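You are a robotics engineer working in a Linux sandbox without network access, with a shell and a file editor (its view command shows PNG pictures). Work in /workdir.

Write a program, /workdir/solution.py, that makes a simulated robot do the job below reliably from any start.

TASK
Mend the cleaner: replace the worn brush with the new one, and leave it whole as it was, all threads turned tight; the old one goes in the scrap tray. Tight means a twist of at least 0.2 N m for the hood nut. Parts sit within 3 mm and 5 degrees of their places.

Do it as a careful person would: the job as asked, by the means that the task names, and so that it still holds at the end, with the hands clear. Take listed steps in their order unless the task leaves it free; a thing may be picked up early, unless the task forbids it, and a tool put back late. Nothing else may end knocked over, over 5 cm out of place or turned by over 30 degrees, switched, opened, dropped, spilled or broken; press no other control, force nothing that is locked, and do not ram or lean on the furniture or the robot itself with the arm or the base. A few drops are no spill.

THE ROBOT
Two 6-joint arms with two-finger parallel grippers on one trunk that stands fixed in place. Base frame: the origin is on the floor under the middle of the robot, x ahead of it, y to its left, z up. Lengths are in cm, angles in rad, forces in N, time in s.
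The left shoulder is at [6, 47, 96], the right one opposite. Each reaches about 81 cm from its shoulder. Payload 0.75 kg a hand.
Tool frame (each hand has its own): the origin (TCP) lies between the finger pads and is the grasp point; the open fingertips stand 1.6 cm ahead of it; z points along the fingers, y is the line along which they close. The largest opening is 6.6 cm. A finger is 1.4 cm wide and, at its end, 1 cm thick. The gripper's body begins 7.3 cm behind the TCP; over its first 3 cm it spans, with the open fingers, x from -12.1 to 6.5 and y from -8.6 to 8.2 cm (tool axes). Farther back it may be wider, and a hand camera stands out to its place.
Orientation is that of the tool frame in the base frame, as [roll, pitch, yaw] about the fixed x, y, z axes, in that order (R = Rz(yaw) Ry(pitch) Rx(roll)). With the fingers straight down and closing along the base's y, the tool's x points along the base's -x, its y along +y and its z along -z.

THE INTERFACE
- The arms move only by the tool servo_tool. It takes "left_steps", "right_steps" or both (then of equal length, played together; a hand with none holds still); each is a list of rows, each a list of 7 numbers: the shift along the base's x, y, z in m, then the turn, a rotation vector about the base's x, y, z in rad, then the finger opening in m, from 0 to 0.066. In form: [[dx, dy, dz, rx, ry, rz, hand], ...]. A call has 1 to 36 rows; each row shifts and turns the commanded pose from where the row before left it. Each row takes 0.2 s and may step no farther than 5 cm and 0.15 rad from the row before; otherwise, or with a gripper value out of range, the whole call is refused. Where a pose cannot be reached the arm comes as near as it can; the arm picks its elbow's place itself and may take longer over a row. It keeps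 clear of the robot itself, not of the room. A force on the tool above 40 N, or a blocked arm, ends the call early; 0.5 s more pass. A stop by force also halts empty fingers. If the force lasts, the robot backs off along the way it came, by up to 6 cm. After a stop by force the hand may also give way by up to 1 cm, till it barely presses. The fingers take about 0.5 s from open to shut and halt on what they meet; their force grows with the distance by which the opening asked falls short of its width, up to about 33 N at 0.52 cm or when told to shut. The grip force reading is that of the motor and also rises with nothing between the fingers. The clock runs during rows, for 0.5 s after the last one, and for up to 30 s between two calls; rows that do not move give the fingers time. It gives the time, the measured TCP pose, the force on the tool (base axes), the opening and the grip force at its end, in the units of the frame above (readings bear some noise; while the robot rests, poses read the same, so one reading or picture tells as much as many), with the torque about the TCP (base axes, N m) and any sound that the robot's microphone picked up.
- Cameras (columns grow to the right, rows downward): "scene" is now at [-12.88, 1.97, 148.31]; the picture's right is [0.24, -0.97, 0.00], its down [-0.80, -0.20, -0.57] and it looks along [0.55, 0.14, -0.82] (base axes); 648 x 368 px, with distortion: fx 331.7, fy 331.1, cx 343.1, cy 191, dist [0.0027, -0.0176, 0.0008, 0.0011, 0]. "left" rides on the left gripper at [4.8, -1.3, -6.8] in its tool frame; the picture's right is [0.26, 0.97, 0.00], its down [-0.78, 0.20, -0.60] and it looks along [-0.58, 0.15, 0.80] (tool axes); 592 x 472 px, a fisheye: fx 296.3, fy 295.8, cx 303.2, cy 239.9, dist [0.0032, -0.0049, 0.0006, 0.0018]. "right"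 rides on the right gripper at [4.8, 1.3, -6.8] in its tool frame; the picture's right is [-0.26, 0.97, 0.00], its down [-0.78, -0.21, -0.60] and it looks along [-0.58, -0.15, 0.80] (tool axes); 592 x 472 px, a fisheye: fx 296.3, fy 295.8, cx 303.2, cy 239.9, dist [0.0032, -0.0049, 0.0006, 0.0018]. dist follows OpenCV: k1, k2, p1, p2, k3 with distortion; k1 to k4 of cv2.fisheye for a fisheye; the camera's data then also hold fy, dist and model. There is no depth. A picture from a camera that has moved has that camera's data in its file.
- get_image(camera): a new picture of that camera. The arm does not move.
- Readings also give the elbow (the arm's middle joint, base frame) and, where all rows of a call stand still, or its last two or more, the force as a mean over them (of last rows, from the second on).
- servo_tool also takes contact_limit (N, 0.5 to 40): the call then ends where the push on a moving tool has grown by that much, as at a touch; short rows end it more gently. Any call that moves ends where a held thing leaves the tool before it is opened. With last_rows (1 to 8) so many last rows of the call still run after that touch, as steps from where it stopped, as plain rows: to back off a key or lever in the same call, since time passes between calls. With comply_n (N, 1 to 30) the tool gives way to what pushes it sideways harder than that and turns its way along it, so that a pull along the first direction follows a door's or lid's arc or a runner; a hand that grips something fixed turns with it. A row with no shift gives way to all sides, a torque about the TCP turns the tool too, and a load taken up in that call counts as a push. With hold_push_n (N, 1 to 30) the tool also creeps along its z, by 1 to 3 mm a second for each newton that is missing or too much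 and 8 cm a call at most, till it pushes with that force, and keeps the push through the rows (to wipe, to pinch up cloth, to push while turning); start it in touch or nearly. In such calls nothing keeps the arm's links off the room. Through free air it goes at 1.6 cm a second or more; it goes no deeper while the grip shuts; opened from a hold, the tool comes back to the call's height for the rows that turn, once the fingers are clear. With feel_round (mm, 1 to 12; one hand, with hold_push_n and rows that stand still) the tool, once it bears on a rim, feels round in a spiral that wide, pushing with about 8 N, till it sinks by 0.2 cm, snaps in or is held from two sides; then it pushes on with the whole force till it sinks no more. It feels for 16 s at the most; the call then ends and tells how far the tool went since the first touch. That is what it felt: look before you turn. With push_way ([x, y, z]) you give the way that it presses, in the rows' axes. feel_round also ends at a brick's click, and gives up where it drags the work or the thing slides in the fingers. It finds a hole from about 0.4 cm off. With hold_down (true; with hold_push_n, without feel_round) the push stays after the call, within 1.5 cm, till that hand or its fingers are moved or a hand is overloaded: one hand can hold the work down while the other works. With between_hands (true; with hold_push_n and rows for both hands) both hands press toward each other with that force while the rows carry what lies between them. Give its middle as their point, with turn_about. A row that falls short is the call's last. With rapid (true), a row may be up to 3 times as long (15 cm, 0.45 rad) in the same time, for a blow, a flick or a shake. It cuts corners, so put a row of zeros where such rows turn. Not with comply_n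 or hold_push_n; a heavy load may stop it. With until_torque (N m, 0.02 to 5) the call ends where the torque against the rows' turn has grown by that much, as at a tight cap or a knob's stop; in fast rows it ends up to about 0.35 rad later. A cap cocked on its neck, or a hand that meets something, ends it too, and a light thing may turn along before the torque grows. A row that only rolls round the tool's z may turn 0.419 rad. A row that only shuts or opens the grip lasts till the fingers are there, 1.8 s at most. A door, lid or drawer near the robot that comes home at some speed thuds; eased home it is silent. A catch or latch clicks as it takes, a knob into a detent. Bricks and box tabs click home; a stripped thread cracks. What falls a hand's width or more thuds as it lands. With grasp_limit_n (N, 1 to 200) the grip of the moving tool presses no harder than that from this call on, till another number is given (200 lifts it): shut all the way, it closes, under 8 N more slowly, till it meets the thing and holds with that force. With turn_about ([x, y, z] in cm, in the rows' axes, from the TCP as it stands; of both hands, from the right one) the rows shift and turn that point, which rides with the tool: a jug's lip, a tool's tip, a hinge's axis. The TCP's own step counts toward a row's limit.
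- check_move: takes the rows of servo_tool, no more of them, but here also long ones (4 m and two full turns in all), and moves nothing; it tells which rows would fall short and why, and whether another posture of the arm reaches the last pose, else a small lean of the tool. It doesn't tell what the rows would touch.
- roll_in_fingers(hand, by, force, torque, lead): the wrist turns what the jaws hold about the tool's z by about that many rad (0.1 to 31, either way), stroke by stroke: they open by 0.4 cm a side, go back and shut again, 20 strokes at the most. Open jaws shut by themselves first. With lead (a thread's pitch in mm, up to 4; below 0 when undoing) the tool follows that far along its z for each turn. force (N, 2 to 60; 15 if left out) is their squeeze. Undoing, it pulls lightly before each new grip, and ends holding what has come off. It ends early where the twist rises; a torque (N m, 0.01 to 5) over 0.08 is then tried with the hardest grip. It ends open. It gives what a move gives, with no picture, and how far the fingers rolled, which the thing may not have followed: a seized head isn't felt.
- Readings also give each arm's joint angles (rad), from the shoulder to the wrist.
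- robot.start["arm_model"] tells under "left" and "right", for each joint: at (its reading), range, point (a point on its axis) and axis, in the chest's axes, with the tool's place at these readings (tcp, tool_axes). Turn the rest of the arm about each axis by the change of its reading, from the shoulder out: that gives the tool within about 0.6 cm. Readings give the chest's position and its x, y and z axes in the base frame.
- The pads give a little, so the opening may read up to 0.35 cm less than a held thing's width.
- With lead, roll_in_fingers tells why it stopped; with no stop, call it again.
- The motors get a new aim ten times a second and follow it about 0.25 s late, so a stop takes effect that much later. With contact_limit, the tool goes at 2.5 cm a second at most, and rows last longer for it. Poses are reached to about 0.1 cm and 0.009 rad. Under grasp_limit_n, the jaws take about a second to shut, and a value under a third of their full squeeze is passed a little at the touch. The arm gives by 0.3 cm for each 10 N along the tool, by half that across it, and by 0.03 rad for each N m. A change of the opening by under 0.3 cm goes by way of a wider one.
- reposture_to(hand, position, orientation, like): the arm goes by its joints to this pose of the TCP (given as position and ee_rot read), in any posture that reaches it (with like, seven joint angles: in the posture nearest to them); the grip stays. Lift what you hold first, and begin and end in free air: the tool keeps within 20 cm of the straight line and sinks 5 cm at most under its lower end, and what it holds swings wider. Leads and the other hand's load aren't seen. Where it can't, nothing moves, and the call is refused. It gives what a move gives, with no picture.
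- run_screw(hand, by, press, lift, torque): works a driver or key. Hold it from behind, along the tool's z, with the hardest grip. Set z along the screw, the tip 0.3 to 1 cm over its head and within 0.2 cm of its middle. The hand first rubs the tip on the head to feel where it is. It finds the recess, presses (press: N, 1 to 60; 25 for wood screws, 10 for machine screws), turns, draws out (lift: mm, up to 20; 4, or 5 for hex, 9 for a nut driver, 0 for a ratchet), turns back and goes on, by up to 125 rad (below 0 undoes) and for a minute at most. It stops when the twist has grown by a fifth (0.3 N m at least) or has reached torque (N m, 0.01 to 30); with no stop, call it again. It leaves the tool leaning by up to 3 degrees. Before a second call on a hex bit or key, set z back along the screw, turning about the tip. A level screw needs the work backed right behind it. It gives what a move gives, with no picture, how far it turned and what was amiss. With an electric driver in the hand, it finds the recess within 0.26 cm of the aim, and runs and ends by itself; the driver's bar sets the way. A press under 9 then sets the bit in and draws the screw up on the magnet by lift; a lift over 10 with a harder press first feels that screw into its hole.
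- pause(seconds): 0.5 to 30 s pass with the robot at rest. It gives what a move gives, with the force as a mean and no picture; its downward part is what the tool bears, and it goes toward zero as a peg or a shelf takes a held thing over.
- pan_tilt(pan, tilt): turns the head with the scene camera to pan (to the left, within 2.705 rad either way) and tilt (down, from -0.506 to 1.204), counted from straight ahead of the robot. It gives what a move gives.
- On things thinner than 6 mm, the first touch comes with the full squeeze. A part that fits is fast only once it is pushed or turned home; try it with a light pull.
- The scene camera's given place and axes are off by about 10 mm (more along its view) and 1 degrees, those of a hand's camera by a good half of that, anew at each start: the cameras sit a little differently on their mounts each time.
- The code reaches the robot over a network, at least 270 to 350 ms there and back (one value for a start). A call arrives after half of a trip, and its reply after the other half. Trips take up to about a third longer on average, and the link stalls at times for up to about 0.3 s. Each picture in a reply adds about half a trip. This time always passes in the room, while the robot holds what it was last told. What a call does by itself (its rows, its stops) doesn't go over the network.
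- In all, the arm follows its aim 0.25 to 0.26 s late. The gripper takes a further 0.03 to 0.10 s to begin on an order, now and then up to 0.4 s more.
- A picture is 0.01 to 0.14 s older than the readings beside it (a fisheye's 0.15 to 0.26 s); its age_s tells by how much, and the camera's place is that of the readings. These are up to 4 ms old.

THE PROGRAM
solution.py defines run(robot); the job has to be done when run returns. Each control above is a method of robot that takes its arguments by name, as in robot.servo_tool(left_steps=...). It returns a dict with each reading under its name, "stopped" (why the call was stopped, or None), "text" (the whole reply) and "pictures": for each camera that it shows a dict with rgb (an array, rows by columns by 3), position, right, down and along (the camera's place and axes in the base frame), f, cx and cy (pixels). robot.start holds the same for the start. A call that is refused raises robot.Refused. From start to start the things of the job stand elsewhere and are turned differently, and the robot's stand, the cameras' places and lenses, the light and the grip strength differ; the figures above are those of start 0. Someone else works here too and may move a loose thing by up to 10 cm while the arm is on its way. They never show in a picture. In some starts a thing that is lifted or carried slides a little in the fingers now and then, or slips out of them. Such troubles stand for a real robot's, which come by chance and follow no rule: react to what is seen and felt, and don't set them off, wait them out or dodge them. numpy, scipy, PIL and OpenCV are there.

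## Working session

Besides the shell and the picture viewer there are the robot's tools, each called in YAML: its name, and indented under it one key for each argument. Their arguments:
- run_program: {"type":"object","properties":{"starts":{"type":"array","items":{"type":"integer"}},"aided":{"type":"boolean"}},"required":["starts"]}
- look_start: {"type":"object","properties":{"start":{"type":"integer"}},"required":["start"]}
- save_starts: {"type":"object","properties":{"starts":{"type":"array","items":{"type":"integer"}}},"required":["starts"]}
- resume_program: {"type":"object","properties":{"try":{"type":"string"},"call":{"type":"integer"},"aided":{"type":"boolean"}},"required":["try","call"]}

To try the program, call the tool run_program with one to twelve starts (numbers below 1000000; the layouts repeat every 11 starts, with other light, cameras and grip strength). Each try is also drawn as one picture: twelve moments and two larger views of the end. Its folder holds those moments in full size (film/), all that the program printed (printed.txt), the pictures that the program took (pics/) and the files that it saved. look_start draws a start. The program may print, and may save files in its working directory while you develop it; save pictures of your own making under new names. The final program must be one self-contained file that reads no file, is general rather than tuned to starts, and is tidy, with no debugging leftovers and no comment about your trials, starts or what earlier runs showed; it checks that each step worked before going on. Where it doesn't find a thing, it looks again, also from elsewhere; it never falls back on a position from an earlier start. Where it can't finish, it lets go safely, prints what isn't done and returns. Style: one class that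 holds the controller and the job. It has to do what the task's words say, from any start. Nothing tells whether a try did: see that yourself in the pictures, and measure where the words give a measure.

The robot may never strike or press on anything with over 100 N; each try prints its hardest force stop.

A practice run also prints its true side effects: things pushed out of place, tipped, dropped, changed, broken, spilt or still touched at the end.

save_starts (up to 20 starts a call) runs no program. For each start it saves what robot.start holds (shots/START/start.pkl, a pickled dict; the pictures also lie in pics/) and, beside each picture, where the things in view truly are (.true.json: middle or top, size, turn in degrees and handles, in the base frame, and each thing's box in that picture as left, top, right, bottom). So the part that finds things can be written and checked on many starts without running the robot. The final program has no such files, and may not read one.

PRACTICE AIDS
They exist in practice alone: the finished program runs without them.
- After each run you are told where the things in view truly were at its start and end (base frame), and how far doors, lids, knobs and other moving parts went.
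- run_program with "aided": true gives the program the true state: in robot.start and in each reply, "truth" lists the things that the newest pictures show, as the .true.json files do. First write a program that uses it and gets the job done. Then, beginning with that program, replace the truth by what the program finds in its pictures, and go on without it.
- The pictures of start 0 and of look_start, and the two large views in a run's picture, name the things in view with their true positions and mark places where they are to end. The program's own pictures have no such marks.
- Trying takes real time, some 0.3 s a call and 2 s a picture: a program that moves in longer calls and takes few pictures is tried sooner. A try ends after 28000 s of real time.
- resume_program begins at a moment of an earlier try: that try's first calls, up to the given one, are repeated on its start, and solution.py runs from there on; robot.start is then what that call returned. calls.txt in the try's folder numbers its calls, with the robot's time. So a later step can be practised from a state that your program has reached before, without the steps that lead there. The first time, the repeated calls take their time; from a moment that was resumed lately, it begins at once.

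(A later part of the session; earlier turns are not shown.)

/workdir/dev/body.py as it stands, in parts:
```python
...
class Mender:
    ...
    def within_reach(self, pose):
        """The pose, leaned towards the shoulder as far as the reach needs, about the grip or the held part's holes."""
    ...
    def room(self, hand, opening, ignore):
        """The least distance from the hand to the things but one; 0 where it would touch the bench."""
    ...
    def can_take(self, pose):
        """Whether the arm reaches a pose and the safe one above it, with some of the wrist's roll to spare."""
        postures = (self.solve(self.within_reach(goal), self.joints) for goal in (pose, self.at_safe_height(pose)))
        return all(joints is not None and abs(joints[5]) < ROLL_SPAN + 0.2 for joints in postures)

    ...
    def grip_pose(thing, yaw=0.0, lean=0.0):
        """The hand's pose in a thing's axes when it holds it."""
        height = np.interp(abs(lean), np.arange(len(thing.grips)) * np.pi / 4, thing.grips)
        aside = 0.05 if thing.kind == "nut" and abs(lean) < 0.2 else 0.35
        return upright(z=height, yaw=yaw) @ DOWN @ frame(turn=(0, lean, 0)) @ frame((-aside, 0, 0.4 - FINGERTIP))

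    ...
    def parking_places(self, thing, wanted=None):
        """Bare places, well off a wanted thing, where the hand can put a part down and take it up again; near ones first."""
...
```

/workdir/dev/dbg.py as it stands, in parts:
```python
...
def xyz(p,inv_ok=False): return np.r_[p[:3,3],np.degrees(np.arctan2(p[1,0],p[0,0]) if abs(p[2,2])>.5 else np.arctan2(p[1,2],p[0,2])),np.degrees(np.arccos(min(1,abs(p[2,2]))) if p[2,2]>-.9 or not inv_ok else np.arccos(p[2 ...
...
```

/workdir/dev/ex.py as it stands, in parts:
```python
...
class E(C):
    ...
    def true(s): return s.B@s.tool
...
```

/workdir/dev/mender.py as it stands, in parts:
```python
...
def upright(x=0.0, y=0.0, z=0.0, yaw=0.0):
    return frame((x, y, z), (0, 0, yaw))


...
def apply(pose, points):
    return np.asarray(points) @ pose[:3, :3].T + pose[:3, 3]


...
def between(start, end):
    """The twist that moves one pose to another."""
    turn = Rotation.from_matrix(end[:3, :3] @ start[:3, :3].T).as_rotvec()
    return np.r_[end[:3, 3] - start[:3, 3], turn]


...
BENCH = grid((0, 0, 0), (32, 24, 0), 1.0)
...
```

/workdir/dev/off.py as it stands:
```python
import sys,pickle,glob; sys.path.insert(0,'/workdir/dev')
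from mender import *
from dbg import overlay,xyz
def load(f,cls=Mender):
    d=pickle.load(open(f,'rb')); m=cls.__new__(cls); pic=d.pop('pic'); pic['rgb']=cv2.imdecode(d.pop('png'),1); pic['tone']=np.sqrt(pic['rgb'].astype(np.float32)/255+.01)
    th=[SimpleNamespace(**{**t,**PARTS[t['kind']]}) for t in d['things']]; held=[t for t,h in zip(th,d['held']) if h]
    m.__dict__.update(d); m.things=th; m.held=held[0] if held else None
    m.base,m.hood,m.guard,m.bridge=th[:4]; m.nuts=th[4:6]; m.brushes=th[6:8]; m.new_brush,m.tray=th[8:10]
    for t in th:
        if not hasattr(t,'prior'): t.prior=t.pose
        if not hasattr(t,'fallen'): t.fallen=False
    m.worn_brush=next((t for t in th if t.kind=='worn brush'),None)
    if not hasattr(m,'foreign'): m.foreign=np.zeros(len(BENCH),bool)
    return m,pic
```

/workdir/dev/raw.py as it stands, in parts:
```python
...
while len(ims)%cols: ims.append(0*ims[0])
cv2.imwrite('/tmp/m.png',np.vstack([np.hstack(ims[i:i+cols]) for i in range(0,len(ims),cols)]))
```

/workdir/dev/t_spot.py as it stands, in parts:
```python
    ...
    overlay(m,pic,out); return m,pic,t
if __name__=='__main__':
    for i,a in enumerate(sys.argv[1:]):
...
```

```bash
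cd /workdir/dev; cat > plan.py <<'EOF'
import sys,glob
from off import *
def draw(m,title,extra=()):
    S=9; im=np.full((49*S,65*S,3),255,np.uint8)
    P=lambda p:(np.array(p)[...,:2]*[S,-S]+[32.5*S,24.5*S]).astype(np.int32)
    for b,f,g in zip(BENCH,m.free,m.foreign):
        hand=upright(*b[:2])@m.grip_pose(m.bridge); h=m.held; m.held=None
        lean=norm(between(hand,m.within_reach(hand))[3:]); m.held=h
        c=(120,120,120) if not f else (200,255,200) if lean<.06 else (200,240,255) if lean<.3 else (200,200,255)
        if g and f: c=(160,200,160)
        q=P(b); cv2.rectangle(im,tuple((q-S//2).tolist()),tuple((q+S//2).tolist()),c,-1)
    for t in m.things:
        for pose,c in ((t.pose if t.place not in(None,'hand') else None,(255,0,0)),(t.parking,(0,0,255))):
            if pose is not None: cv2.polylines(im,[cv2.convexHull(P(apply(pose,t.pieces[0]['corners'])))],True,c,1)
    for t,pose in extra: cv2.polylines(im,[cv2.convexHull(P(apply(pose,t.pieces[0]['corners'])))],True,(255,0,255),2)
    cv2.putText(im,title,(3,14),0,.45,(0,0,0)); return im
def mont(ims,cols):
    while len(ims)%cols: ims.append(0*ims[0])
    cv2.imwrite('/tmp/m.png',np.vstack([np.hstack(ims[i:i+cols]) for i in range(0,len(ims),cols)]))
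if __name__=='__main__':
    ims=[]
    for a in sys.argv[2:]:
        r,c=a.split(':'); f=[x for x in sorted(glob.glob(f'/workdir/runs/{r}/ov/*.pkl')) if int(x[-8:-4])>=int(c)][0]
        ims.append(draw(load(f)[0],r+':'+f[-8:-4]))
    mont(ims,int(sys.argv[1]))
EOF
python3 plan.py 3 029_start126:230 029_start137:230 029_start110:244 029_start122:253 029_start124:243 029_start125:236 029_start128:237 029_start129:241 029_start136:239; ./sl 029_start137 195 240 | grep -v "move\|push" | head -70
```

```text
[196 463.6] fingers 4.800000000000001 () 4.76 0.1 [17.32 16.08 1.78 -179.88 1.91]
[198 467.7] look m=0.50 hand [17.27 16.09 16.3 -179.75 1.95] corr [0. 0. 0.] 0.0deg
[198 467.7] spot guard True bench m=0.97 [17.03 16.08 -0.08 0.16 0.06]
[198 467.7] == step 4
[198 467.7] > pick hood
[199 469.6] fingers 6.800000000000001 () 6.58 0.0 [17.27 16.09 16.3 -179.75 1.95]
[202 475.7] look m=0.87 hand [0.38 -0.03 13.82 179.81 3.3 ] corr [-0.03 0.02 -0.04] 0.2deg
[205 480.9] TRUE brush hood [(-0.07, -0.07, 7.4, 0.0, 0)]
[205 483.1] fingers 0 (10,) 5.22 9.4 [0.33 -0.11 10.08 -179.87 1.58]
[207 486.5] look m=0.50 hand [0.33 -0. 20.11 -179.73 7.65] corr [0. 0. 0.] 0.0deg held m=0.85 [0.41 0.12 5.79] [-1.09 -0.08 0.27] at [0.02 -0.65 14.35 0.01 6.59]
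[207 486.5] > park hood
[208 486.5] spot tray True bench m=0.89 [-17.86 6.84 -0.19 -88.17 0.32]
[208 486.5] spot brush True bench m=0.85 [13.44 9.14 -0.13 -0.09 0.07]
[208 486.5] > put_down
[212 502.2] look m=0.79 hand [0.4 9.94 9.36 -179.41 1.32] corr [0.04 0.02 0.13] 0.1deg held m=0.92 [0.43 0.11 5.79] [-1.09 0.04 0.22] at [-0.05 9.92 3.56 0.37 0.33]
[215 508.5] fingers 6.800000000000001 () 6.61 0.0 [0.33 10.26 5.78 -179.84 0.64]
[217 511.9] look m=0.91 hand [0.44 10.39 16.2 -179.6 0.34] corr [-0.01 -0.04 -0.01] 0.1deg
[217 511.9] spot hood True bench m=0.97 [0.03 10.17 0.04 0.1 0.1 ]
[217 511.9] == step 5
[217 511.9] > pick bridge
[218 514.0] fingers 4.0 () 4.0 0.0 [0.44 10.35 16.2 -179.6 0.45]
[221 520.0] look m=0.86 hand [0.39 0.05 13. 179.95 2.59] corr [-0. 0.05 -0.09] 0.2deg
[224 527.3] fingers 0 (10,) 2.4 10.0 [0.42 0.09 10.9 -179.78 1.45]
[226 530.4] look m=0.50 hand [0.31 0.17 15.74 -179.86 3.64] corr [0. -0.02 0.02] 0.1deg held m=0.96 [0.4 0.01 1.7 ] [-1.34 0.06 0.21] at [-0.08 0.07 14.03 -0.08 2.32]
[226 530.4] > park bridge
[227 530.4] spot tray True bench m=0.90 [-17.86 6.83 -0.22 -88.22 0.37]
[227 530.4] spot brush True bench m=0.86 [13.38 9.17 -0.13 -0.1 0.07]
[227 530.4] > put_down
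[227 530.4] MISHAP the hand has no room to put the bridge down
[228 543.2] > park bridge
[229 543.2] spot tray True bench m=0.90 [-17.85 6.82 -0.25 -88.29 0.43]
[229 543.2] spot brush True bench m=0.86 [13.37 9.17 -0.13 -0.12 0.07]
[229 543.2] > put_down
[229 543.2] MISHAP the hand has no room to put the bridge down
[229 543.2] > park bridge
[230 543.2] spot tray True bench m=0.90 [-17.83 6.8 -0.29 -88.08 0.49]
[230 543.2] spot brush True bench m=0.88 [13.37 9.17 -0.13 -0.14 0.06]
[230 543.2] > put_down
[230 543.2] MISHAP the hand has no room to put the bridge down
[230 543.2] > park bridge
[231 543.2] spot tray True bench m=0.90 [-17.82 6.79 -0.32 -88.31 0.55]
[231 543.2] spot brush True bench m=0.86 [13.39 9.16 -0.14 -0.15 0.06]
[231 543.2] > put_down
[231 543.2] MISHAP the hand has no room to put the bridge down
[231 543.2] > park bridge
[232 543.2] spot tray True bench m=0.87 [-17.8 6.79 -0.35 -88.47 0.61]
[232 543.2] spot brush True bench m=0.86 [13.38 9.17 -0.14 -0.16 0.06]
[232 543.2] > put_down
[232 543.2] == withdraw
[232 543.2] > park bridge
[233 543.2] spot tray True bench m=0.88 [-17.79 6.77 -0.39 -88.44 0.67]
[233 543.2] spot brush True bench m=0.86 [13.39 9.16 -0.14 -0.18 0.07]
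[233 543.2] > put_down
[233 543.2] MISHAP the hand has no room to put the bridge down
[233 543.2] == withdraw
[233 543.2] > park bridge
[234 543.2] spot tray True bench m=0.90 [-17.78 6.76 -0.42 -88.49 0.73]
[234 543.2] spot brush True bench m=0.86 [13.39 9.16 -0.14 -0.19 0.07]
[234 543.2] > put_down
[234 543.2] MISHAP the hand has no room to put the bridge down
[234 543.2] == withdraw
[234 543.2] > park bridge
[235 543.2] spot tray True bench m=0.90 [-17.77 6.74 -0.45 -88.4 0.78]
[235 543.2] spot brush True bench m=0.86 [13.38 9.16 -0.14 -0.2 0.07]
[235 543.2] > put_down
[235 543.2] MISHAP the hand has no room to put the bridge down
[235 543.2] == withdraw
[235 543.2] > park bridge
[236 543.2] spot tray True bench m=0.92 [-17.76 6.73 -0.48 -88.37 0.84]
[236 543.2] spot brush True bench m=0.86 [13.38 9.16 -0.14 -0.22 0.07]
```

View /tmp/m.png

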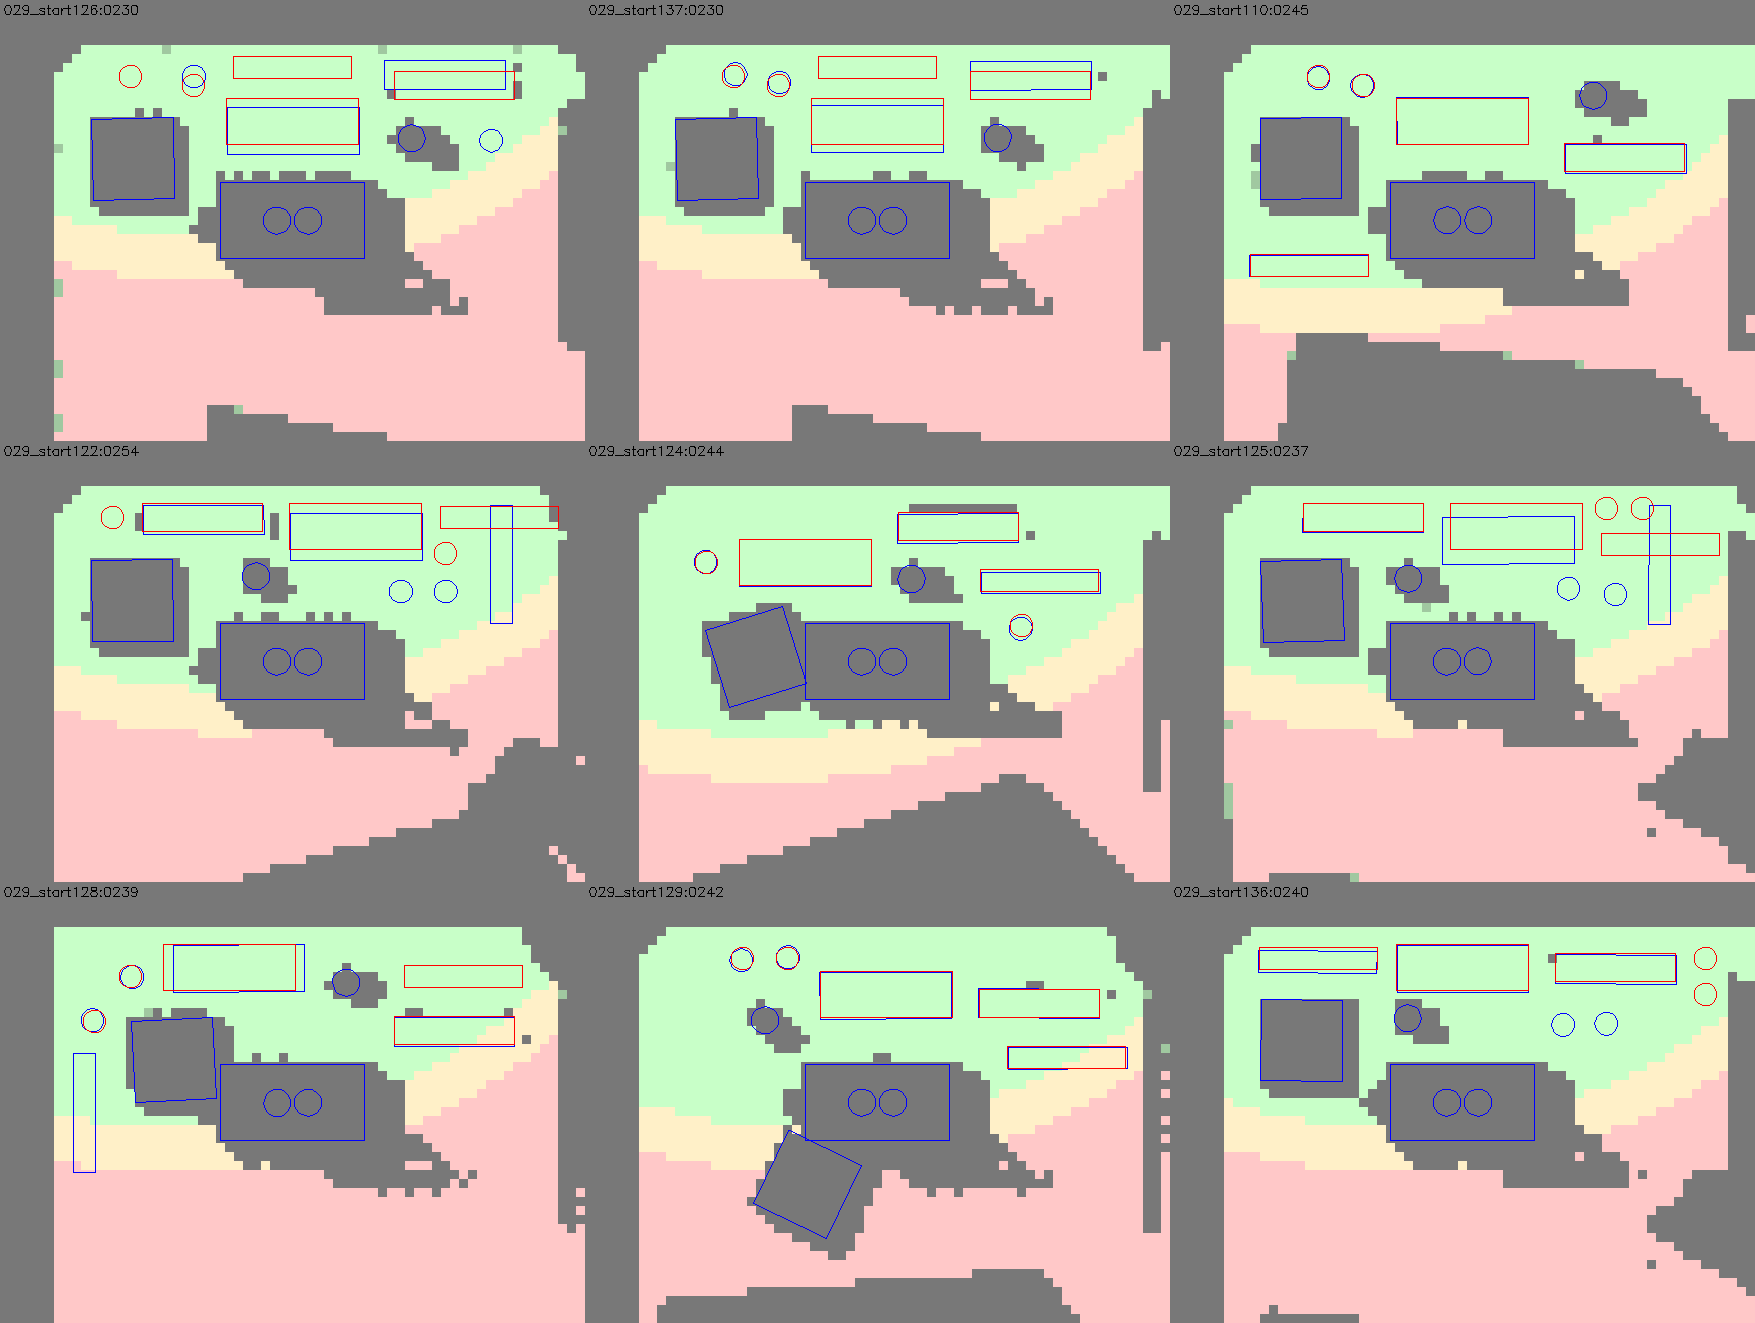

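```bash
cd /workdir/dev; cat > t_park.py <<'EOF'
from off import *
m,pic=load('/workdir/runs/029_start137/ov/0230.pkl')
t=m.bridge
print(list(map(xyz,islice(m.parking_places(t),5))))
pose=t.parking; hand=pose@m.grip_pose(t)
print(xyz(pose), norm(between(hand,m.within_reach(hand))[3:]), m.room(hand,t.width+1.6,t), m.can_take(hand))
print([ (b[:2]) for b,f in zip(BENCH,m.free) if not f and abs(b[0])<9 and 13<b[1]<21])
for o in m.things: print(o.kind,o.place,xyz(o.pose),None if o.parking is None else xyz(o.parking))
EOF
python3 t_park.py; grep -h "bench\|table" ../runs/029_start137/printed.txt | head; ls ../shots | head -3; python3 - <<'EOF'
import json,glob
f=sorted(glob.glob('/workdir/shots/*/pics/*scene*.true.json'))[0]
for t in json.load(open(f)): print(t) if isinstance(t,dict) else print(t)
EOF
```

```text
[]
[ 0. 17.  0.  0.  0.] 0.0 -0.5574586227785527 True
[array([-8., 20.]), array([-7., 20.]), array([-6., 20.]), array([-5., 20.]), array([-4., 20.]), array([-3., 20.]), array([-2., 20.]), array([-1., 20.]), array([ 0., 20.]), array([ 1., 20.]), array([ 2., 20.]), array([ 3., 20.]), array([ 4., 20.]), array([ 5., 20.]), array([ 6., 20.]), array([ 7., 20.]), array([ 8., 20.])]
base fixed [ 0.  0. -0. -0.  0.] None
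hood bench [ 0.03 10.17  0.04  0.1   0.1 ] [ 0. 11.  0.  0.  0.]
guard bench [17.03 16.08 -0.08  0.16  0.06] [17. 15.  0.  0.  0.]
bridge hand [   0.4     0.01    1.7  -179.79    1.34] [ 0. 17.  0.  0.  0.]
nut bench [-10.9   15.35   0.    -0.     0.04] [-11.  15.   0.   0.   0.]
nut bench [-15.76  16.26   0.     0.     0.03] [-16.  16.   0.   0.   0.]
brush cleaner [-1.73  0.    4.4   0.    0.  ] None
brush cleaner [1.73 0.   4.4  0.   0.  ] None
brush bench [13.37  9.17 -0.13 -0.12  0.07] None
tray bench [-17.85   6.82  -0.25 -88.29   0.43] None
0
1
10
time_s
things
```

```bash
cd /workdir/dev; cat drops.py; python3 drops.py $(ls ../runs | grep "^02[5-9]") 2>&1 | cut -c1-220 | head -120
```

```text
import sys,re
for r in sys.argv[1:]:
    L=open(r+'/log.txt').read().split('\n')
    for i,l in enumerate(L):
        m=re.search(r'MISHAP the (.*) left the fingers',l)
        if not m: continue
        k=m.group(1); d=[x for x in L[max(0,i-4):i] if 'DROP' in x]; step=[x for x in L[:i] if '== step' in x][-1].split()[-1]
        nm={'nut':'hood nut','hood':'brush hood','guard':'splash guard','bridge':'bearing bridge','brush':'new brush'}.get(k,k)
        tr=[];end='FAIL'; mis=[]
        for x in L[i+1:]:
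            if 'TRUE '+nm in x and len(tr)<1 and not any('fingers 0' in y for y in mis): tr.append(x.split(nm)[1])
            if 'fingers 0' in x: mis.append(x)
            if 'MISHAP' in x: end+='|'+x.split('MISHAP')[1][5:25]
            if '== step' in x: end=end.replace('FAIL','ok'); break
        print(r[-12:],l[1:5],'step',step,k,re.sub(' +',' ',d[0].split('after')[1]) if d else 'NATURAL','->',*tr,end[:50])
Traceback (most recent call last):
  File "/workdir/dev/drops.py", line 3, in <module>
    L=open(r+'/log.txt').read().split('\n')
      ~~~~^^^^^^^^^^^^^^
FileNotFoundError: [Errno 2] No such file or directory: '025_start100/log.txt'
```

```bash
cd /workdir/runs; python3 ../dev/drops.py 02[5-9]* 2>&1 | grep NATURAL | cut -c1-220 | head -120; ../dev/sl 029_start132 286 500 150 | grep -v " move \| look \| search \| fitc" | head -150
```

```text
025_start110  199 step 4 hood NATURAL -> FAIL|hand has no room at |hand has no room at |han
026_start114  265 step 7 worn brush NATURAL ->  [(-1.7, -0.0, 6.7, 0.0, 1)] ok|worn brush left the 
027_start122  221 step 4 hood NATURAL -> FAIL|hood wasn't found|hood wasn't found|hand has 
027_start124  329 step 10 hood NATURAL ->  [(-8.06, 10.89, 3.1, 1.0, 0)] ok
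027_start129  183 step 3 guard NATURAL -> ok
027_start129  251 step 7 worn brush NATURAL -> FAIL|hand has no room at |hand has no room at |han
027_start132  319 step 10 hood NATURAL ->  [(-0.07, 9.83, 3.1, 1.0, 0)] ok
028_start124  190 step 3 guard NATURAL ->  [(8.77, 18.1, 0.4, 0.0, 180)] ok
028_start124  302 step 9 bridge NATURAL -> FAIL|bridge wasn't found|bridge wasn't found|bridg
028_start129  300 step 9 bridge NATURAL ->  [(20.72, 8.41, 0.9, 0.0, 158)] ok
028_start129  368 step 10 hood NATURAL ->  [(-4.1, 8.06, 3.1, 1.0, 1)] ok
029_start110  218 step 5 bridge NATURAL -> ok
029_start110  515 step 13 nut NATURAL -> ok
029_start114  212 step 4 hood NATURAL ->  [(-0.0, -0.0, 7.4, 0.0, 0)] ok
029_start124  219 step 5 bridge NATURAL ->  [(0.07, -0.07, 9.7, 0.0, 0)] ok
029_start124  298 step 9 bridge NATURAL -> ok
029_start124  375 step 11 guard NATURAL ->  [(2.4, 13.01, 0.4, -1.0, 0)] ok|guard has moved
029_start125  245 step 7 worn brush NATURAL -> ok|worn brush left the 
029_start125  262 step 7 worn brush NATURAL ->  [(-11.03, 3.54, 2.3, 0.0, 0)] ok
029_start132  296 step 9 bridge NATURAL ->  [(-16.83, -11.46, 0.4, -3.0, 0)] ok|hand has no room at |hand has no room at |bridg
029_start132  491 step 9 bridge NATURAL ->  [(-16.4, -9.62, 0.4, 17.0, 0)] ok
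[286 663.7] push 7 [-1.45 -0.04 16.2 179.8 0.32] err [0.03 -0.13 0.27] F [5.1 -3.8 0.7] gap 3.05
[286 663.7] == step 9
[286 663.7] > pick bridge
[287 666.0] fingers 4.0 () 4.0 0.0 [-1.47 -0.18 16.47 179.73 0.52]
[287 666.0] > find bridge
[289 669.3] spot bridge True bench m=0.97 [-16.92 -6.05 -0.03 0.25 0.04]
[292 676.1] spot bridge True bench m=0.97 [-16.8 -6.01 -0.08 0.34 0.17]
[295 684.0] fingers 0 (10,) 2.39 10.0 [-16.58 -6.01 1.71 -179.66 0.25]
[296 684.0] !! servo_tool stopped in row 16 (left hand): the held thing left the tool; the commanded pose is now the measured one ['heard: thud']
[296 688.4] push 12 [-16.58 -5.91 16.41 -179.67 3.64] err [-0.02 -0.05 0. ] F [-0.5 0.5 -0.5] gap 0.01
[296 688.4] MISHAP the bridge left the fingers
[298 691.0] fingers 1.61 () 1.62 0.1 [-16.6 -5.96 16.56 -179.64 3.8 ]
[298 691.0] > pick bridge
[299 692.7] fingers 4.0 () 3.99 0.1 [-16.6 -5.96 16.62 -179.64 3.8 ]
[299 692.7] > find bridge
[300 692.7] try hood bench m=0.50 [-0.02 10.84 0.08 -0.2 0.08]
[300 692.7] spot hood True bench m=0.50 [-0.02 10.84 0.08 -0.2 0.08]
[300 692.7] spot guard True bench m=0.90 [18.1 6.82 0.06 -0. 0.08]
[300 692.7] spot nut True bench m=0.94 [-11.06 15.16 0.04 0.01 0.03]
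[300 692.7] spot nut True bench m=0.94 [-15.88 15.62 0.01 0.01 0.02]
[300 692.7] spot worn brush True bench m=0.94 [-17.67 6.9 0.18 0.16 0.31]
[300 692.7] spot tray True bench m=0.83 [-17.75 7.15 -0.17 -90.23 0.57]
[300 692.7] try bridge astray m=0.96 [-16.74 -12.27 0.94 -1.45 59.83]
[300 692.7] spot bridge True astray m=0.96 [-16.74 -12.27 0.94 -1.45 59.83]
[302 701.5] try bridge astray m=0.90 [-16.73 -12.26 0.96 -1.5 59.96]
[302 701.5] spot bridge True astray m=0.90 [-16.73 -12.26 0.96 -1.5 59.96]
[302 701.5] > make_room bridge
[302 701.5] > drag bridge
[303 706.9] fingers 5.28 () 5.29 0.0 [-16.59 -11.46 16.01 179.66 18.76]
[306 713.2] try bridge astray m=0.97 [-16.62 -12.14 0.9 88.79 60.17]
[306 713.2] spot bridge True astray m=0.97 [-16.62 -12.14 0.9 88.79 60.17]
[308 716.7] TRUE bearing bridge [(-16.83, -11.46, 0.4, -3.0, 0)]
[308 720.4] push 10 [-16.72 -11.83 1.15 88.5 17.19] err [-0.09 -0.41 1.28] F [-2.2 2.5 7.3] gap 5.29
[309 720.4] TRUE bearing bridge [(-16.76, -11.1, 0.4, 0.0, 0)]
[309 724.7] push 13 [-16.72 -7.13 1.15 88.5 17.19] err [0.02 -0.3 0.49] F [4. -4.7 1. ] gap 5.29
[310 728.6] push 11 [-16.72 -7.13 6.09 88.5 17.19] err [0.07 -0.01 0.1 ] F [-6. 6.9 -1. ] gap 5.29
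[311 729.9] fingers 4.0 () 3.98 0.1 [-16.6 -7.24 6.22 88.49 17.46]
[311 729.9] > find bridge
[312 733.5] push 9 [-16.6 -7.24 16.13 88.49 17.46] err [-0.14 0.03 -0.17] F [5.6 -5.1 -1.4] gap 3.98
[314 738.0] try bridge bench m=0.97 [-16.82 -11.17 -0.02 -0.19 0.12]
[314 738.0] spot bridge True bench m=0.97 [-16.82 -11.17 -0.02 -0.19 0.12]
[316 744.5] try bridge bench m=0.97 [-16.73 -11.13 -0.03 -0.11 0.13]
[316 744.5] spot bridge True bench m=0.97 [-16.73 -11.13 -0.03 -0.11 0.13]
[316 744.5] > make_room bridge
[316 744.5] > drag bridge
[317 749.9] fingers 5.28 () 5.28 0.0 [-16.98 -10.82 16.34 179.78 17.34]
[320 756.5] try bridge bench m=0.97 [-16.7 -10.96 -0.08 0.03 0.18]
[320 756.5] spot bridge True bench m=0.97 [-16.7 -10.96 -0.08 0.03 0.18]
[322 762.9] push 7 [-16.73 -11.04 1.15 89.89 17.19] err [0.02 -0.58 1.25] F [-9.5 11.8 10.1] gap 5.33
[323 762.9] TRUE bearing bridge [(-16.76, -10.68, 0.8, 1.0, 19)]
[323 766.6] push 10 [-16.73 -8.34 1.15 89.89 17.19] err [0.06 -0.77 1.1 ] F [8. -9.8 5.5] gap 5.29
[324 766.6] TRUE bearing bridge [(-16.76, -10.96, 0.4, 1.0, 0)]
[324 769.7] push 7 [-16.73 -8.34 4.43 89.89 17.19] err [0.01 0.04 -0.3 ] F [0.2 1.7 -1.8] gap 5.29
[325 770.9] fingers 4.0 () 4.0 0.0 [-16.72 -8.36 4.19 89.91 16.98]
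[325 770.9] > find bridge
[326 774.6] push 10 [-16.72 -8.36 16.13 89.91 16.98] err [-0.1 -0.09 -0.24] F [6.2 -8. 1.1] gap 4.0
[328 778.6] try bridge astray m=0.97 [-16.79 -10.96 -0.03 0.5 0.73]
[328 778.6] spot bridge True astray m=0.97 [-16.79 -10.96 -0.03 0.5 0.73]
[330 782.2] try bridge astray m=0.97 [-16.85 -10.97 0.02 0.44 0.83]
[330 782.2] spot bridge True astray m=0.97 [-16.85 -10.97 0.02 0.44 0.83]
[330 782.2] > make_room bridge
[330 782.2] > drag bridge
[331 787.9] fingers 5.28 () 5.3 0.2 [-16.73 -10.65 15.33 179.9 15.97]
[332 790.2] push 3 [-16.73 -10.63 16.13 179.89 16.73] err [-0.16 0.05 -0.62] F [11.1 -14.1 0.5] gap 5.3
[335 796.8] try bridge astray m=0.97 [-16.65 -10.79 -0.19 0.73 0.47]
[335 796.8] spot bridge True astray m=0.97 [-16.65 -10.79 -0.19 0.73 0.47]
[338 805.5] push 7 [-16.85 -10.87 1.15 90.44 17.19] err [0.05 -0.36 1.21] F [5.9 -7.8 7.5] gap 5.3
[339 805.5] TRUE bearing bridge [(-16.76, -10.54, 0.8, 2.0, 19)]
[339 809.0] push 9 [-16.85 -8.17 1.15 90.44 17.19] err [-0. -0.5 1.06] F [2.6 -2.3 3.6] gap 5.3
[340 809.0] TRUE bearing bridge [(-16.69, -10.75, 0.4, 2.0, 0)]
[340 812.1] push 7 [-16.85 -8.17 4.54 90.44 17.19] err [-0.02 0.06 -0.14] F [-0.6 1.2 -2.5] gap 5.3
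[341 813.2] fingers 4.0 () 3.98 0.0 [-16.87 -8.09 4.39 90.79 17.13]
[341 813.2] > find bridge
[342 817.0] push 10 [-16.87 -8.09 16.13 90.79 17.13] err [-0.19 -0.02 -0.08] F [9.4 -11.9 0.2] gap 3.98
[344 821.0] try bridge astray m=0.97 [-16.75 -10.81 -0.11 1.61 3.14]
[344 821.0] spot bridge True astray m=0.97 [-16.75 -10.81 -0.11 1.61 3.14]
[346 824.6] try bridge astray m=0.97 [-16.75 -10.77 -0.11 1.55 1.76]
[346 824.6] spot bridge True astray m=0.97 [-16.75 -10.77 -0.11 1.55 1.76]
[346 824.6] > make_room bridge
[346 824.6] > drag bridge
[347 830.0] fingers 5.28 () 5.29 0.1 [-16.85 -10.32 15.82 179.79 15.66]
[350 836.7] try bridge astray m=0.97 [-16.55 -10.68 -0.06 1.84 0.42]
[350 836.7] spot bridge True astray m=0.97 [-16.55 -10.68 -0.06 1.84 0.42]
[353 842.3] TRUE bearing bridge [(-16.76, -10.82, 0.4, 2.0, 0)]
[353 845.4] push 7 [-16.76 -10.66 1.15 91.55 17.19] err [-0.02 -0.46 1.32] F [-6.8 7.6 6.3] gap 5.3
[354 845.4] TRUE bearing bridge [(-16.76, -10.39, 0.8, 3.0, 20)]
[354 849.0] push 9 [-16.76 -7.96 1.15 91.55 17.19] err [0. -0.49 1.06] F [-5. 5.7 4. ] gap 5.32
[355 849.0] TRUE bearing bridge [(-16.69, -10.61, 0.4, 3.0, 0)]
[355 852.1] push 7 [-16.76 -7.96 4.42 91.55 17.19] err [0.07 0.27 -0.29] F [0.5 0.4 -1.4] gap 5.32
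[356 853.3] fingers 4.0 () 3.98 0.0 [-16.63 -7.78 4.27 91.58 16.9 ]
[356 853.3] > find bridge
[357 857.0] push 10 [-16.63 -7.78 16.13 91.58 16.9 ] err [-0.13 0.08 0.16] F [3.4 -5. 0.3] gap 3.98
[359 861.2] try bridge astray m=0.97 [-16.7 -10.66 -0.15 2.74 3.35]
[359 861.2] spot bridge True astray m=0.97 [-16.7 -10.66 -0.15 2.74 3.35]
[361 864.7] try bridge astray m=0.97 [-16.64 -10.66 -0.15 2.88 2.25]
[361 864.7] spot bridge True astray m=0.97 [-16.64 -10.66 -0.15 2.88 2.25]
[361 864.7] > make_room bridge
[361 864.7] > drag bridge
[362 869.2] fingers 5.28 () 5.31 0.0 [-16.66 -10.21 15.83 -179.97 15.66]
[365 875.8] try bridge astray m=0.97 [-16.53 -10.62 -0.15 2.81 0.51]
[365 875.8] spot bridge True astray m=0.97 [-16.53 -10.62 -0.15 2.81 0.51]
[368 884.1] push 6 [-16.65 -10.55 1.15 92.88 17.19] err [-0.07 -0.57 1.33] F [0.9 -3.4 6.9] gap 5.31
[369 884.1] TRUE bearing bridge [(-16.76, -10.39, 0.4, 4.0, 0)]
[369 887.9] push 10 [-16.65 -7.85 1.15 92.88 17.19] err [-0.16 -0.52 1.04] F [3.7 -6.5 6.3] gap 5.31
[370 891.0] push 7 [-16.65 -7.85 4.42 92.88 17.19] err [0.08 -0. -0.01] F [4. -4.8 -1.5] gap 5.31
[370 891.0] MISHAP the hand has no room at the bridge
[372 893.4] fingers 5.28 () 5.31 0.1 [-16.57 -7.86 4.41 92.76 17.21]
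[373 897.1] push 10 [-16.57 -7.86 16.13 92.76 17.21] err [-0.04 0.13 0.03] F [4.7 -6.1 -0.3] gap 5.31
[373 897.1] > pick bridge
[374 898.4] fingers 4.0 () 4.01 0.0 [-16.64 -7.77 16.17 92.93 17.24]
[374 898.4] > find bridge
[376 902.5] try bridge astray m=0.97 [-16.7 -10.5 -0.08 4.21 3.38]
[376 902.5] spot bridge True astray m=0.97 [-16.7 -10.5 -0.08 4.21 3.38]
[378 906.0] try bridge astray m=0.97 [-16.62 -10.49 -0.1 4.3 2.58]
[378 906.0] spot bridge True astray m=0.97 [-16.62 -10.49 -0.1 4.3 2.58]
[378 906.0] > make_room bridge
[378 906.0] > drag bridge
[379 911.3] fingers 5.28 () 5.28 0.1 [-16.66 -10.1 15.91 179.76 14.94]
[382 918.0] try bridge astray m=0.97 [-16.61 -10.42 -0.02 4.3 0.39]
[382 918.0] spot bridge True astray m=0.97 [-16.61 -10.42 -0.02 4.3 0.39]
[385 926.3] push 6 [-16.64 -10.38 1.15 94.3 17.19] err [-0.06 -0.43 1.39] F [6.9 -8.8 9. ] gap 5.35
[386 926.3] TRUE bearing bridge [(-16.76, -9.97, 0.8, 6.0, 20)]
[386 929.8] push 9 [-16.64 -7.68 1.15 94.3 17.19] err [-0.11 -0.5 1.05] F [4.5 -5. 3.1] gap 5.32
[387 929.8] TRUE bearing bridge [(-16.69, -10.18, 0.4, 6.0, 0)]
[387 933.0] push 7 [-16.64 -7.68 4.46 94.3 17.19] err [0.15 0.01 -0.14] F [4.6 -6.6 -1.5] gap 5.32
[388 934.3] fingers 4.0 () 4.0 0.0 [-16.47 -7.52 4.27 94.46 16.91]
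[388 934.3] > find bridge
[389 938.2] push 10 [-16.47 -7.52 16.13 94.46 16.91] err [-0.19 0.05 -0.14] F [0.6 -0.9 -2.8] gap 4.0
[391 942.3] try bridge astray m=0.97 [-16.67 -10.31 -0.07 5.66 3.76]
[391 942.3] spot bridge True astray m=0.97 [-16.67 -10.31 -0.07 5.66 3.76]
[393 945.9] try bridge astray m=0.97 [-16.66 -10.27 -0.1 5.57 2.55]
[393 945.9] spot bridge True astray m=0.97 [-16.66 -10.27 -0.1 5.57 2.55]
[393 945.9] > make_room bridge
[393 945.9] > drag bridge
[394 951.6] fingers 5.28 () 5.31 0.0 [-16.63 -9.95 15.74 -179.99 14.29]
[397 958.4] try bridge astray m=0.97 [-16.64 -10.2 -0.06 5.58 0.41]
[397 958.4] spot bridge True astray m=0.97 [-16.64 -10.2 -0.06 5.58 0.41]
[399 961.6] TRUE bearing bridge [(-16.69, -10.18, 0.4, 5.0, 0)]
[399 964.7] push 7 [-16.68 -10.17 1.15 95.57 17.19] err [0.1 -0.44 1.28] F [5. -6.3 9.6] gap 5.33
[400 964.7] TRUE bearing bridge [(-16.69, -9.9, 0.7, 6.0, 17)]
[400 968.2] push 9 [-16.68 -7.47 1.15 95.57 17.19] err [-0.08 -0.41 0.99] F [0.2 -0.1 3.3] gap 5.32
[401 968.2] TRUE bearing bridge [(-16.69, -10.04, 0.4, 6.0, 0)]
[401 971.3] push 7 [-16.68 -7.47 4.48 95.57 17.19] err [-0.11 -0.13 0.13] F [5.1 -6.6 -0.3] gap 5.32
[402 972.6] fingers 4.0 () 4.01 0.0 [-16.68 -7.5 4.51 95.6 17.33]
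[402 972.6] > find bridge
[403 976.5] push 10 [-16.68 -7.5 16.13 95.6 17.33] err [-0.01 0.05 0.05] F [2.5 -2.8 0.7] gap 4.01
[405 980.5] try bridge astray m=0.97 [-16.75 -10.16 -0.06 6.32 3.76]
[405 980.5] spot bridge True astray m=0.97 [-16.75 -10.16 -0.06 6.32 3.76]
[407 984.3] try bridge astray m=0.97 [-16.69 -10.17 -0.06 6.36 2.63]
[407 984.3] spot bridge True astray m=0.97 [-16.69 -10.17 -0.06 6.36 2.63]
```

```bash
cd /workdir/runs; grep -c "> drag" */log.txt | grep -v ":0"; grep -c "> make_room" */log.txt | grep -v ":0"; ../dev/sl 029_start132 440 525 150 | grep -v " move \| look \| search \| fitc\| try" | tail -70; for r in 025_start110 027_start122 027_start129 028_start124; do echo $r; grep -n "MISHAP\|TRUE" $r/log.txt | tail -32 | cut -c1-150 | grep -v "no room" | head -12; done
```

```text
028_start129/log.txt:1
029_start110/log.txt:1
029_start132/log.txt:12
028_start129/log.txt:1
029_start110/log.txt:1
029_start132/log.txt:12
[446 1090.1] fingers 5.28 () 5.32 0.1 [-16.77 -7.06 4.5 98.39 17.35]
[447 1093.8] push 10 [-16.77 -7.06 16.13 98.39 17.35] err [-0.08 0.1 -0.34] F [11.5 -13.4 0.2] gap 5.32
[447 1093.8] > pick bridge
[448 1095.1] fingers 4.0 () 4.0 0.1 [-16.82 -6.95 15.73 98.36 17.29]
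[448 1095.1] > find bridge
[450 1099.4] spot bridge True astray m=0.97 [-16.69 -9.56 -0.08 9.64 3.37]
[452 1102.9] spot bridge True astray m=0.97 [-16.67 -9.56 -0.11 9.67 2.42]
[452 1102.9] > make_room bridge
[452 1102.9] > drag bridge
[453 1109.5] fingers 5.28 () 5.32 0.0 [-16.7 -9.21 15.88 179.97 12.71]
[456 1116.3] spot bridge True astray m=0.97 [-16.67 -9.52 -0.1 9.74 0.46]
[458 1122.5] push 6 [-16.69 -9.45 1.15 99.67 17.19] err [0. -0.31 1.26] F [-0.4 -1.1 7.6] gap 5.32
[459 1122.5] TRUE bearing bridge [(-16.76, -9.12, 0.8, 10.0, 19)]
[459 1126.0] push 9 [-16.69 -6.75 1.15 99.67 17.19] err [-0.21 -0.66 1.06] F [0.2 -1.2 2.4] gap 5.29
[460 1126.0] TRUE bearing bridge [(-16.69, -9.33, 0.4, 10.0, 0)]
[460 1129.2] push 7 [-16.69 -6.75 4.42 99.67 17.19] err [-0.04 0.07 0.03] F [1.9 -3. -2.1] gap 5.27
[461 1130.5] fingers 4.0 () 3.99 0.1 [-16.77 -6.64 4.43 99.74 17.15]
[461 1130.5] > find bridge
[462 1134.2] push 10 [-16.77 -6.64 16.13 99.74 17.15] err [0.04 0.18 -0.11] F [8.4 -10.6 1.1] gap 3.99
[464 1138.6] spot bridge True astray m=0.97 [-16.69 -9.38 -0.08 10.33 3.55]
[466 1142.4] spot bridge True astray m=0.97 [-16.67 -9.37 -0.12 10.33 2.07]
[466 1142.4] > make_room bridge
[466 1142.4] > drag bridge
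[467 1147.8] fingers 5.28 () 5.3 0.1 [-16.52 -8.99 15.94 -179.97 12.17]
[470 1154.6] spot bridge True astray m=0.97 [-16.7 -9.33 -0.18 10.37 0.53]
[472 1160.6] push 6 [-16.69 -9.27 1.15 100.33 17.19] err [-0.04 -0.41 1.28] F [2.9 -3.6 10.8] gap 5.32
[473 1160.6] TRUE bearing bridge [(-16.69, -8.91, 0.8, 11.0, 19)]
[473 1164.1] push 9 [-16.69 -6.57 1.15 100.33 17.19] err [-0.16 -0.56 0.99] F [-6.7 8.4 4.8] gap 5.28
[474 1164.1] TRUE bearing bridge [(-16.69, -9.19, 0.4, 11.0, 0)]
[474 1167.2] push 7 [-16.69 -6.57 4.42 100.33 17.19] err [0.05 0.05 -0.17] F [4.5 -5.6 -1.5] gap 5.32
[475 1168.5] fingers 4.0 () 4.0 0.0 [-16.67 -6.5 4.3 100.54 17.17]
[475 1168.5] > find bridge
[476 1172.2] push 10 [-16.67 -6.5 16.13 100.54 17.17] err [-0.1 0.18 0.02] F [1.1 -1.3 -1.3] gap 4.0
[478 1176.6] spot bridge True astray m=0.97 [-16.66 -9.19 -0.1 11.1 3.4 ]
[480 1180.0] spot bridge True astray m=0.97 [-16.77 -9.24 -0.03 11.15 2.2 ]
[483 1187.2] spot bridge True astray m=0.97 [-16.69 -9.18 -0.01 11.16 0.42]
[490 1203.2] TRUE bearing bridge [(-16.69, -9.33, 0.4, 11.0, 0)]
[490 1205.5] fingers 0 (10,) 2.37 9.0 [-16.12 -9.15 2.06 -169.17 13.25]
[491 1205.5] !! servo_tool stopped in row 11 (left hand): the held thing left the tool; the commanded pose is now the measured one []
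[491 1208.6] push 12 [-16.12 -8.99 16.65 -169.3 16.23] err [-0.07 -0.24 -3.43] F [-11.4 11.3 0.1] gap 0.11
[491 1208.6] MISHAP the bridge left the fingers
[493 1211.6] fingers 1.7100000000000002 () 1.72 0.1 [-16.16 -9.28 13.46 -169.4 15.12]
[494 1214.1] push 4 [-16.16 -9.24 16.14 -169.46 16.35] err [0.02 -0.02 -0.75] F [1.8 -1.4 -0.2] gap 1.72
[494 1214.1] > pick bridge
[495 1216.7] fingers 4.0 () 4.02 0.1 [-16.1 -9.24 15.23 -169.27 15.91]
[495 1216.7] > find bridge
[496 1216.7] spot hood True bench m=0.73 [-0.01 10.78 0.07 -0.04 0.09]
[496 1216.7] spot guard True bench m=0.88 [18.23 6.86 0.04 0.15 0.11]
[496 1216.7] spot nut True bench m=0.50 [-11.06 15.16 0.04 0.01 0.03]
[496 1216.7] spot nut True bench m=0.50 [-15.88 15.62 0.01 0.01 0.02]
[496 1216.7] spot worn brush True bench m=0.91 [-17.73 6.91 0.2 0.23 0.31]
[496 1216.7] spot tray True bench m=0.91 [-17.83 7.12 -0.1 -90.12 0.62]
[496 1216.7] spot bridge True bench m=0.97 [-16.43 -9.5 -0.05 16.44 0.03]
[497 1222.7] push 3 [-16.05 -9.23 16.14 -169.18 16.2 ] err [-0.04 0.12 -0.89] F [5.4 -5.4 -0.1] gap 4.02
[499 1225.6] spot bridge True bench m=0.97 [-16.41 -9.53 -0.08 16.49 0.11]
[500 1228.9] push 3 [-16.46 -9.23 16.16 -179.94 12.77] err [-0. -0.04 -0.08] F [-8.6 9.9 -2.3] gap 4.02
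[503 1237.2] spot bridge True bench m=0.88 [-16.35 -9.51 -0.05 16.42 0.22]
[505 1240.4] TRUE bearing bridge [(-16.4, -9.62, 0.4, 17.0, 0)]
[505 1242.7] fingers 0 (10,) 2.41 9.6 [-16.18 -9.51 2.09 16.36 18.5 ]
[506 1246.8] push 12 [-16.18 -9.38 16.72 16.24 20.56] err [-0.13 0.14 -0.79] F [-2.3 1.8 -4.7] gap 2.41
[507 1246.8] > fit_on bridge
[508 1249.8] push 3 [-16.31 -9.23 16.88 16.49 20.34] err [0.03 -0.07 -0.2 ] F [11.2 -10.6 0.7] gap 2.41
[510 1255.4] fingers 0 (200,) 2.3 31.1 [0.17 0.07 16.55 -0.59 18.53]
[510 1255.4] > align
[520 1271.3] push 5 [0.14 0.08 13.23 -0.66 18.46] err [-0.01 0.02 0.21] F [-9.1 3.8 -2.2] gap 2.3
[521 1274.6] push 8 [0.14 0.08 10.93 -0.66 18.46] err [0.06 -0.07 0.51] F [6.8 -2.7 6.9] gap 2.3
[524 1277.9] fingers 4.0 () 3.99 0.1 [0.17 0.01 11.52 -1.12 18.95]
[525 1280.9] push 6 [0.17 0.01 16.11 -1.12 18.95] err [-0.09 0.07 0.1 ] F [8.4 -3.7 0. ] gap 3.99
[525 1280.9] == step 10
[525 1280.9] > pick hood
025_start110
82:[  51  110.9]      TRUE hood nut [(5.59, 0.07, 11.9, 0.0, 0), (-5.59, 0.07, 12.1, 134.0, 0)]
84:[  52  113.0]      TRUE hood nut [(5.59, 0.07, 11.9, 0.0, 0), (-5.59, 0.07, 12.2, 60.0, 0)]
91:[  59  128.3]      TRUE hood nut [(5.59, 0.07, 11.9, 0.0, 0), (-5.59, 0.07, 12.2, 59.0, 0)]
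93:[  60  129.5]      TRUE hood nut [(5.59, 0.07, 11.9, 0.0, 0), (-5.59, 0.07, 12.3, -15.0, 0)]
100:[  67  144.4]      TRUE hood nut [(5.59, 0.07, 11.9, 0.0, 0), (-5.59, 0.07, 12.4, -89.0, 0)]
107:[  74  160.0]      TRUE hood nut [(5.59, 0.07, 11.9, 0.0, 0), (-5.59, 0.07, 12.4, -90.0, 0)]
109:[  75  161.2]      TRUE hood nut [(5.59, 0.07, 11.9, 0.0, 0), (-5.59, 0.07, 12.4, -164.0, 0)]
119:[  85  182.0]      TRUE hood nut [(5.59, 0.07, 11.9, 0.0, 0), (-5.59, 0.07, 12.6, 122.0, 1)]
121:[  86  185.7]      TRUE hood nut [(5.59, 0.07, 11.9, 0.0, 0), (-5.59, -0.21, 13.4, 122.0, 2)]
142:[  99  213.0]      TRUE red-ended solar panel [(44.55, 12.59, 1.5, 90.0, 0)]
148:[ 104  226.8]      TRUE hood nut [(5.59, 0.07, 12.0, -74.0, 0), (-11.1, 15.63, 0.7, 60.0, 0)]
155:[ 111  242.6]      TRUE hood nut [(5.59, 0.07, 12.0, -75.0, 0), (-11.1, 15.63, 0.7, 60.0, 0)]
027_start122
106:[  65  145.9]      TRUE hood nut [(5.52, -0.0, 11.9, 0.0, 0), (-5.66, -0.0, 12.3, -16.0, 0)]
115:[  74  165.9]      TRUE hood nut [(5.52, -0.0, 11.9, 0.0, 0), (-5.66, -0.0, 12.3, -17.0, 0)]
117:[  75  167.2]      TRUE hood nut [(5.52, -0.0, 11.9, 0.0, 0), (-5.66, -0.0, 12.4, -91.0, 0)]
119:[  76  171.1]      TRUE hood nut [(5.52, -0.0, 11.9, 0.0, 0), (-5.66, -0.0, 12.4, -90.0, 0)]
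124:[  81  180.1]      TRUE hood nut [(5.52, -0.0, 11.9, 0.0, 0), (-5.66, -0.0, 12.4, -91.0, 0)]
126:[  82  182.1]      TRUE hood nut [(5.52, -0.0, 11.9, 0.0, 0), (-5.66, -0.0, 12.4, -166.0, 0)]
136:[  92  203.2]      TRUE hood nut [(5.52, -0.0, 11.9, 0.0, 0), (-5.66, -0.14, 12.8, 120.0, 1)]
138:[  93  206.9]      TRUE hood nut [(5.52, -0.0, 11.9, 0.0, 0), (-5.52, -0.57, 13.8, 120.0, 2)]
166:[ 114  253.5]      TRUE hood nut [(5.52, -0.0, 12.0, -72.0, 0), (12.09, 7.85, 0.7, 86.0, 0)]
177:[ 125  277.4]      TRUE hood nut [(5.52, -0.0, 12.0, -145.0, 0), (12.09, 7.85, 0.7, 86.0, 0)]
183:[ 131  289.7]      TRUE hood nut [(5.52, -0.0, 12.0, -146.0, 0), (12.09, 7.85, 0.7, 86.0, 0)]
185:[ 132  291.8]      TRUE hood nut [(5.52, -0.0, 12.1, 139.0, 0), (12.09, 7.85, 0.7, 86.0, 0)]
027_start129
91:[  61  131.9]      TRUE hood nut [(5.52, -0.0, 11.9, 0.0, 0), (-5.66, -0.0, 12.3, -15.0, 0)]
101:[  71  154.4]      TRUE hood nut [(5.52, -0.0, 11.9, 0.0, 0), (-5.66, -0.0, 12.3, -16.0, 0)]
103:[  72  155.9]      TRUE hood nut [(5.52, -0.0, 11.9, 0.0, 0), (-5.66, -0.0, 12.4, -90.0, 0)]
111:[  80  172.8]      TRUE hood nut [(5.52, -0.0, 11.9, 0.0, 0), (-5.66, -0.0, 12.4, -165.0, 0)]
113:[  81  176.6]      TRUE hood nut [(5.52, -0.0, 11.9, 0.0, 0), (-5.66, -0.0, 12.4, -166.0, 0)]
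121:[  89  191.4]      TRUE hood nut [(5.52, -0.0, 11.9, 0.0, 0), (-5.66, -0.0, 12.7, 120.0, 0)]
123:[  90  195.2]      TRUE hood nut [(5.52, -0.0, 11.9, 0.0, 0), (-5.59, -0.07, 13.7, 120.0, 1)]
148:[ 108  236.5]      TRUE hood nut [(5.52, -0.0, 12.0, -70.0, 0), (12.87, 15.84, 0.7, 59.0, 0)]
155:[ 115  250.9]      TRUE hood nut [(5.52, -0.0, 12.0, -144.0, 0), (12.87, 15.84, 0.7, 59.0, 0)]
163:[ 123  268.0]      TRUE hood nut [(5.52, -0.0, 12.1, 143.0, 0), (12.87, 15.84, 0.7, 59.0, 0)]
170:[ 130  283.4]      TRUE hood nut [(5.52, -0.0, 12.1, 142.0, 0), (12.87, 15.84, 0.7, 59.0, 0)]
172:[ 131  284.7]      TRUE hood nut [(5.52, -0.0, 12.2, 70.0, 0), (12.87, 15.84, 0.7, 59.0, 0)]
028_start124
63:[  44  102.7]      TRUE hood nut [(5.59, 0.07, 11.9, 0.0, 0), (-5.59, 0.07, 12.1, 136.0, 0)]
71:[  52  119.6]      TRUE hood nut [(5.59, 0.07, 11.9, 0.0, 0), (-5.59, 0.07, 12.2, 62.0, 0)]
79:[  60  136.2]      TRUE hood nut [(5.59, 0.07, 11.9, 0.0, 0), (-5.59, 0.07, 12.3, -13.0, 0)]
88:[  69  154.9]      TRUE hood nut [(5.59, 0.07, 11.9, 0.0, 0), (-5.59, 0.07, 12.4, -87.0, 0)]
95:[  76  170.2]      TRUE hood nut [(5.59, 0.07, 11.9, 0.0, 0), (-5.59, 0.07, 12.4, -88.0, 0)]
97:[  77  171.5]      TRUE hood nut [(5.59, 0.07, 11.9, 0.0, 0), (-5.59, 0.07, 12.4, -162.0, 0)]
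100:[  79  177.2]      TRUE hood nut [(5.59, 0.07, 11.9, 0.0, 0), (-5.59, 0.07, 12.4, -163.0, 0)]
107:[  86  191.0]      TRUE hood nut [(5.59, 0.07, 11.9, 0.0, 0), (-5.59, 0.07, 12.4, -164.0, 0)]
109:[  87  192.5]      TRUE hood nut [(5.59, 0.07, 11.9, 0.0, 0), (-5.59, 0.07, 12.5, 123.0, 1)]
111:[  88  196.1]      TRUE hood nut [(5.59, 0.07, 11.9, 0.0, 0), (-5.66, -0.28, 13.5, 122.0, 2)]
136:[ 107  238.5]      TRUE hood nut [(5.59, 0.07, 12.0, -74.0, 0), (15.84, 3.54, 0.7, 62.0, 0)]
144:[ 115  256.1]      TRUE hood nut [(5.59, 0.07, 12.0, -75.0, 0), (15.84, 3.54, 0.7, 62.0, 0)]
```

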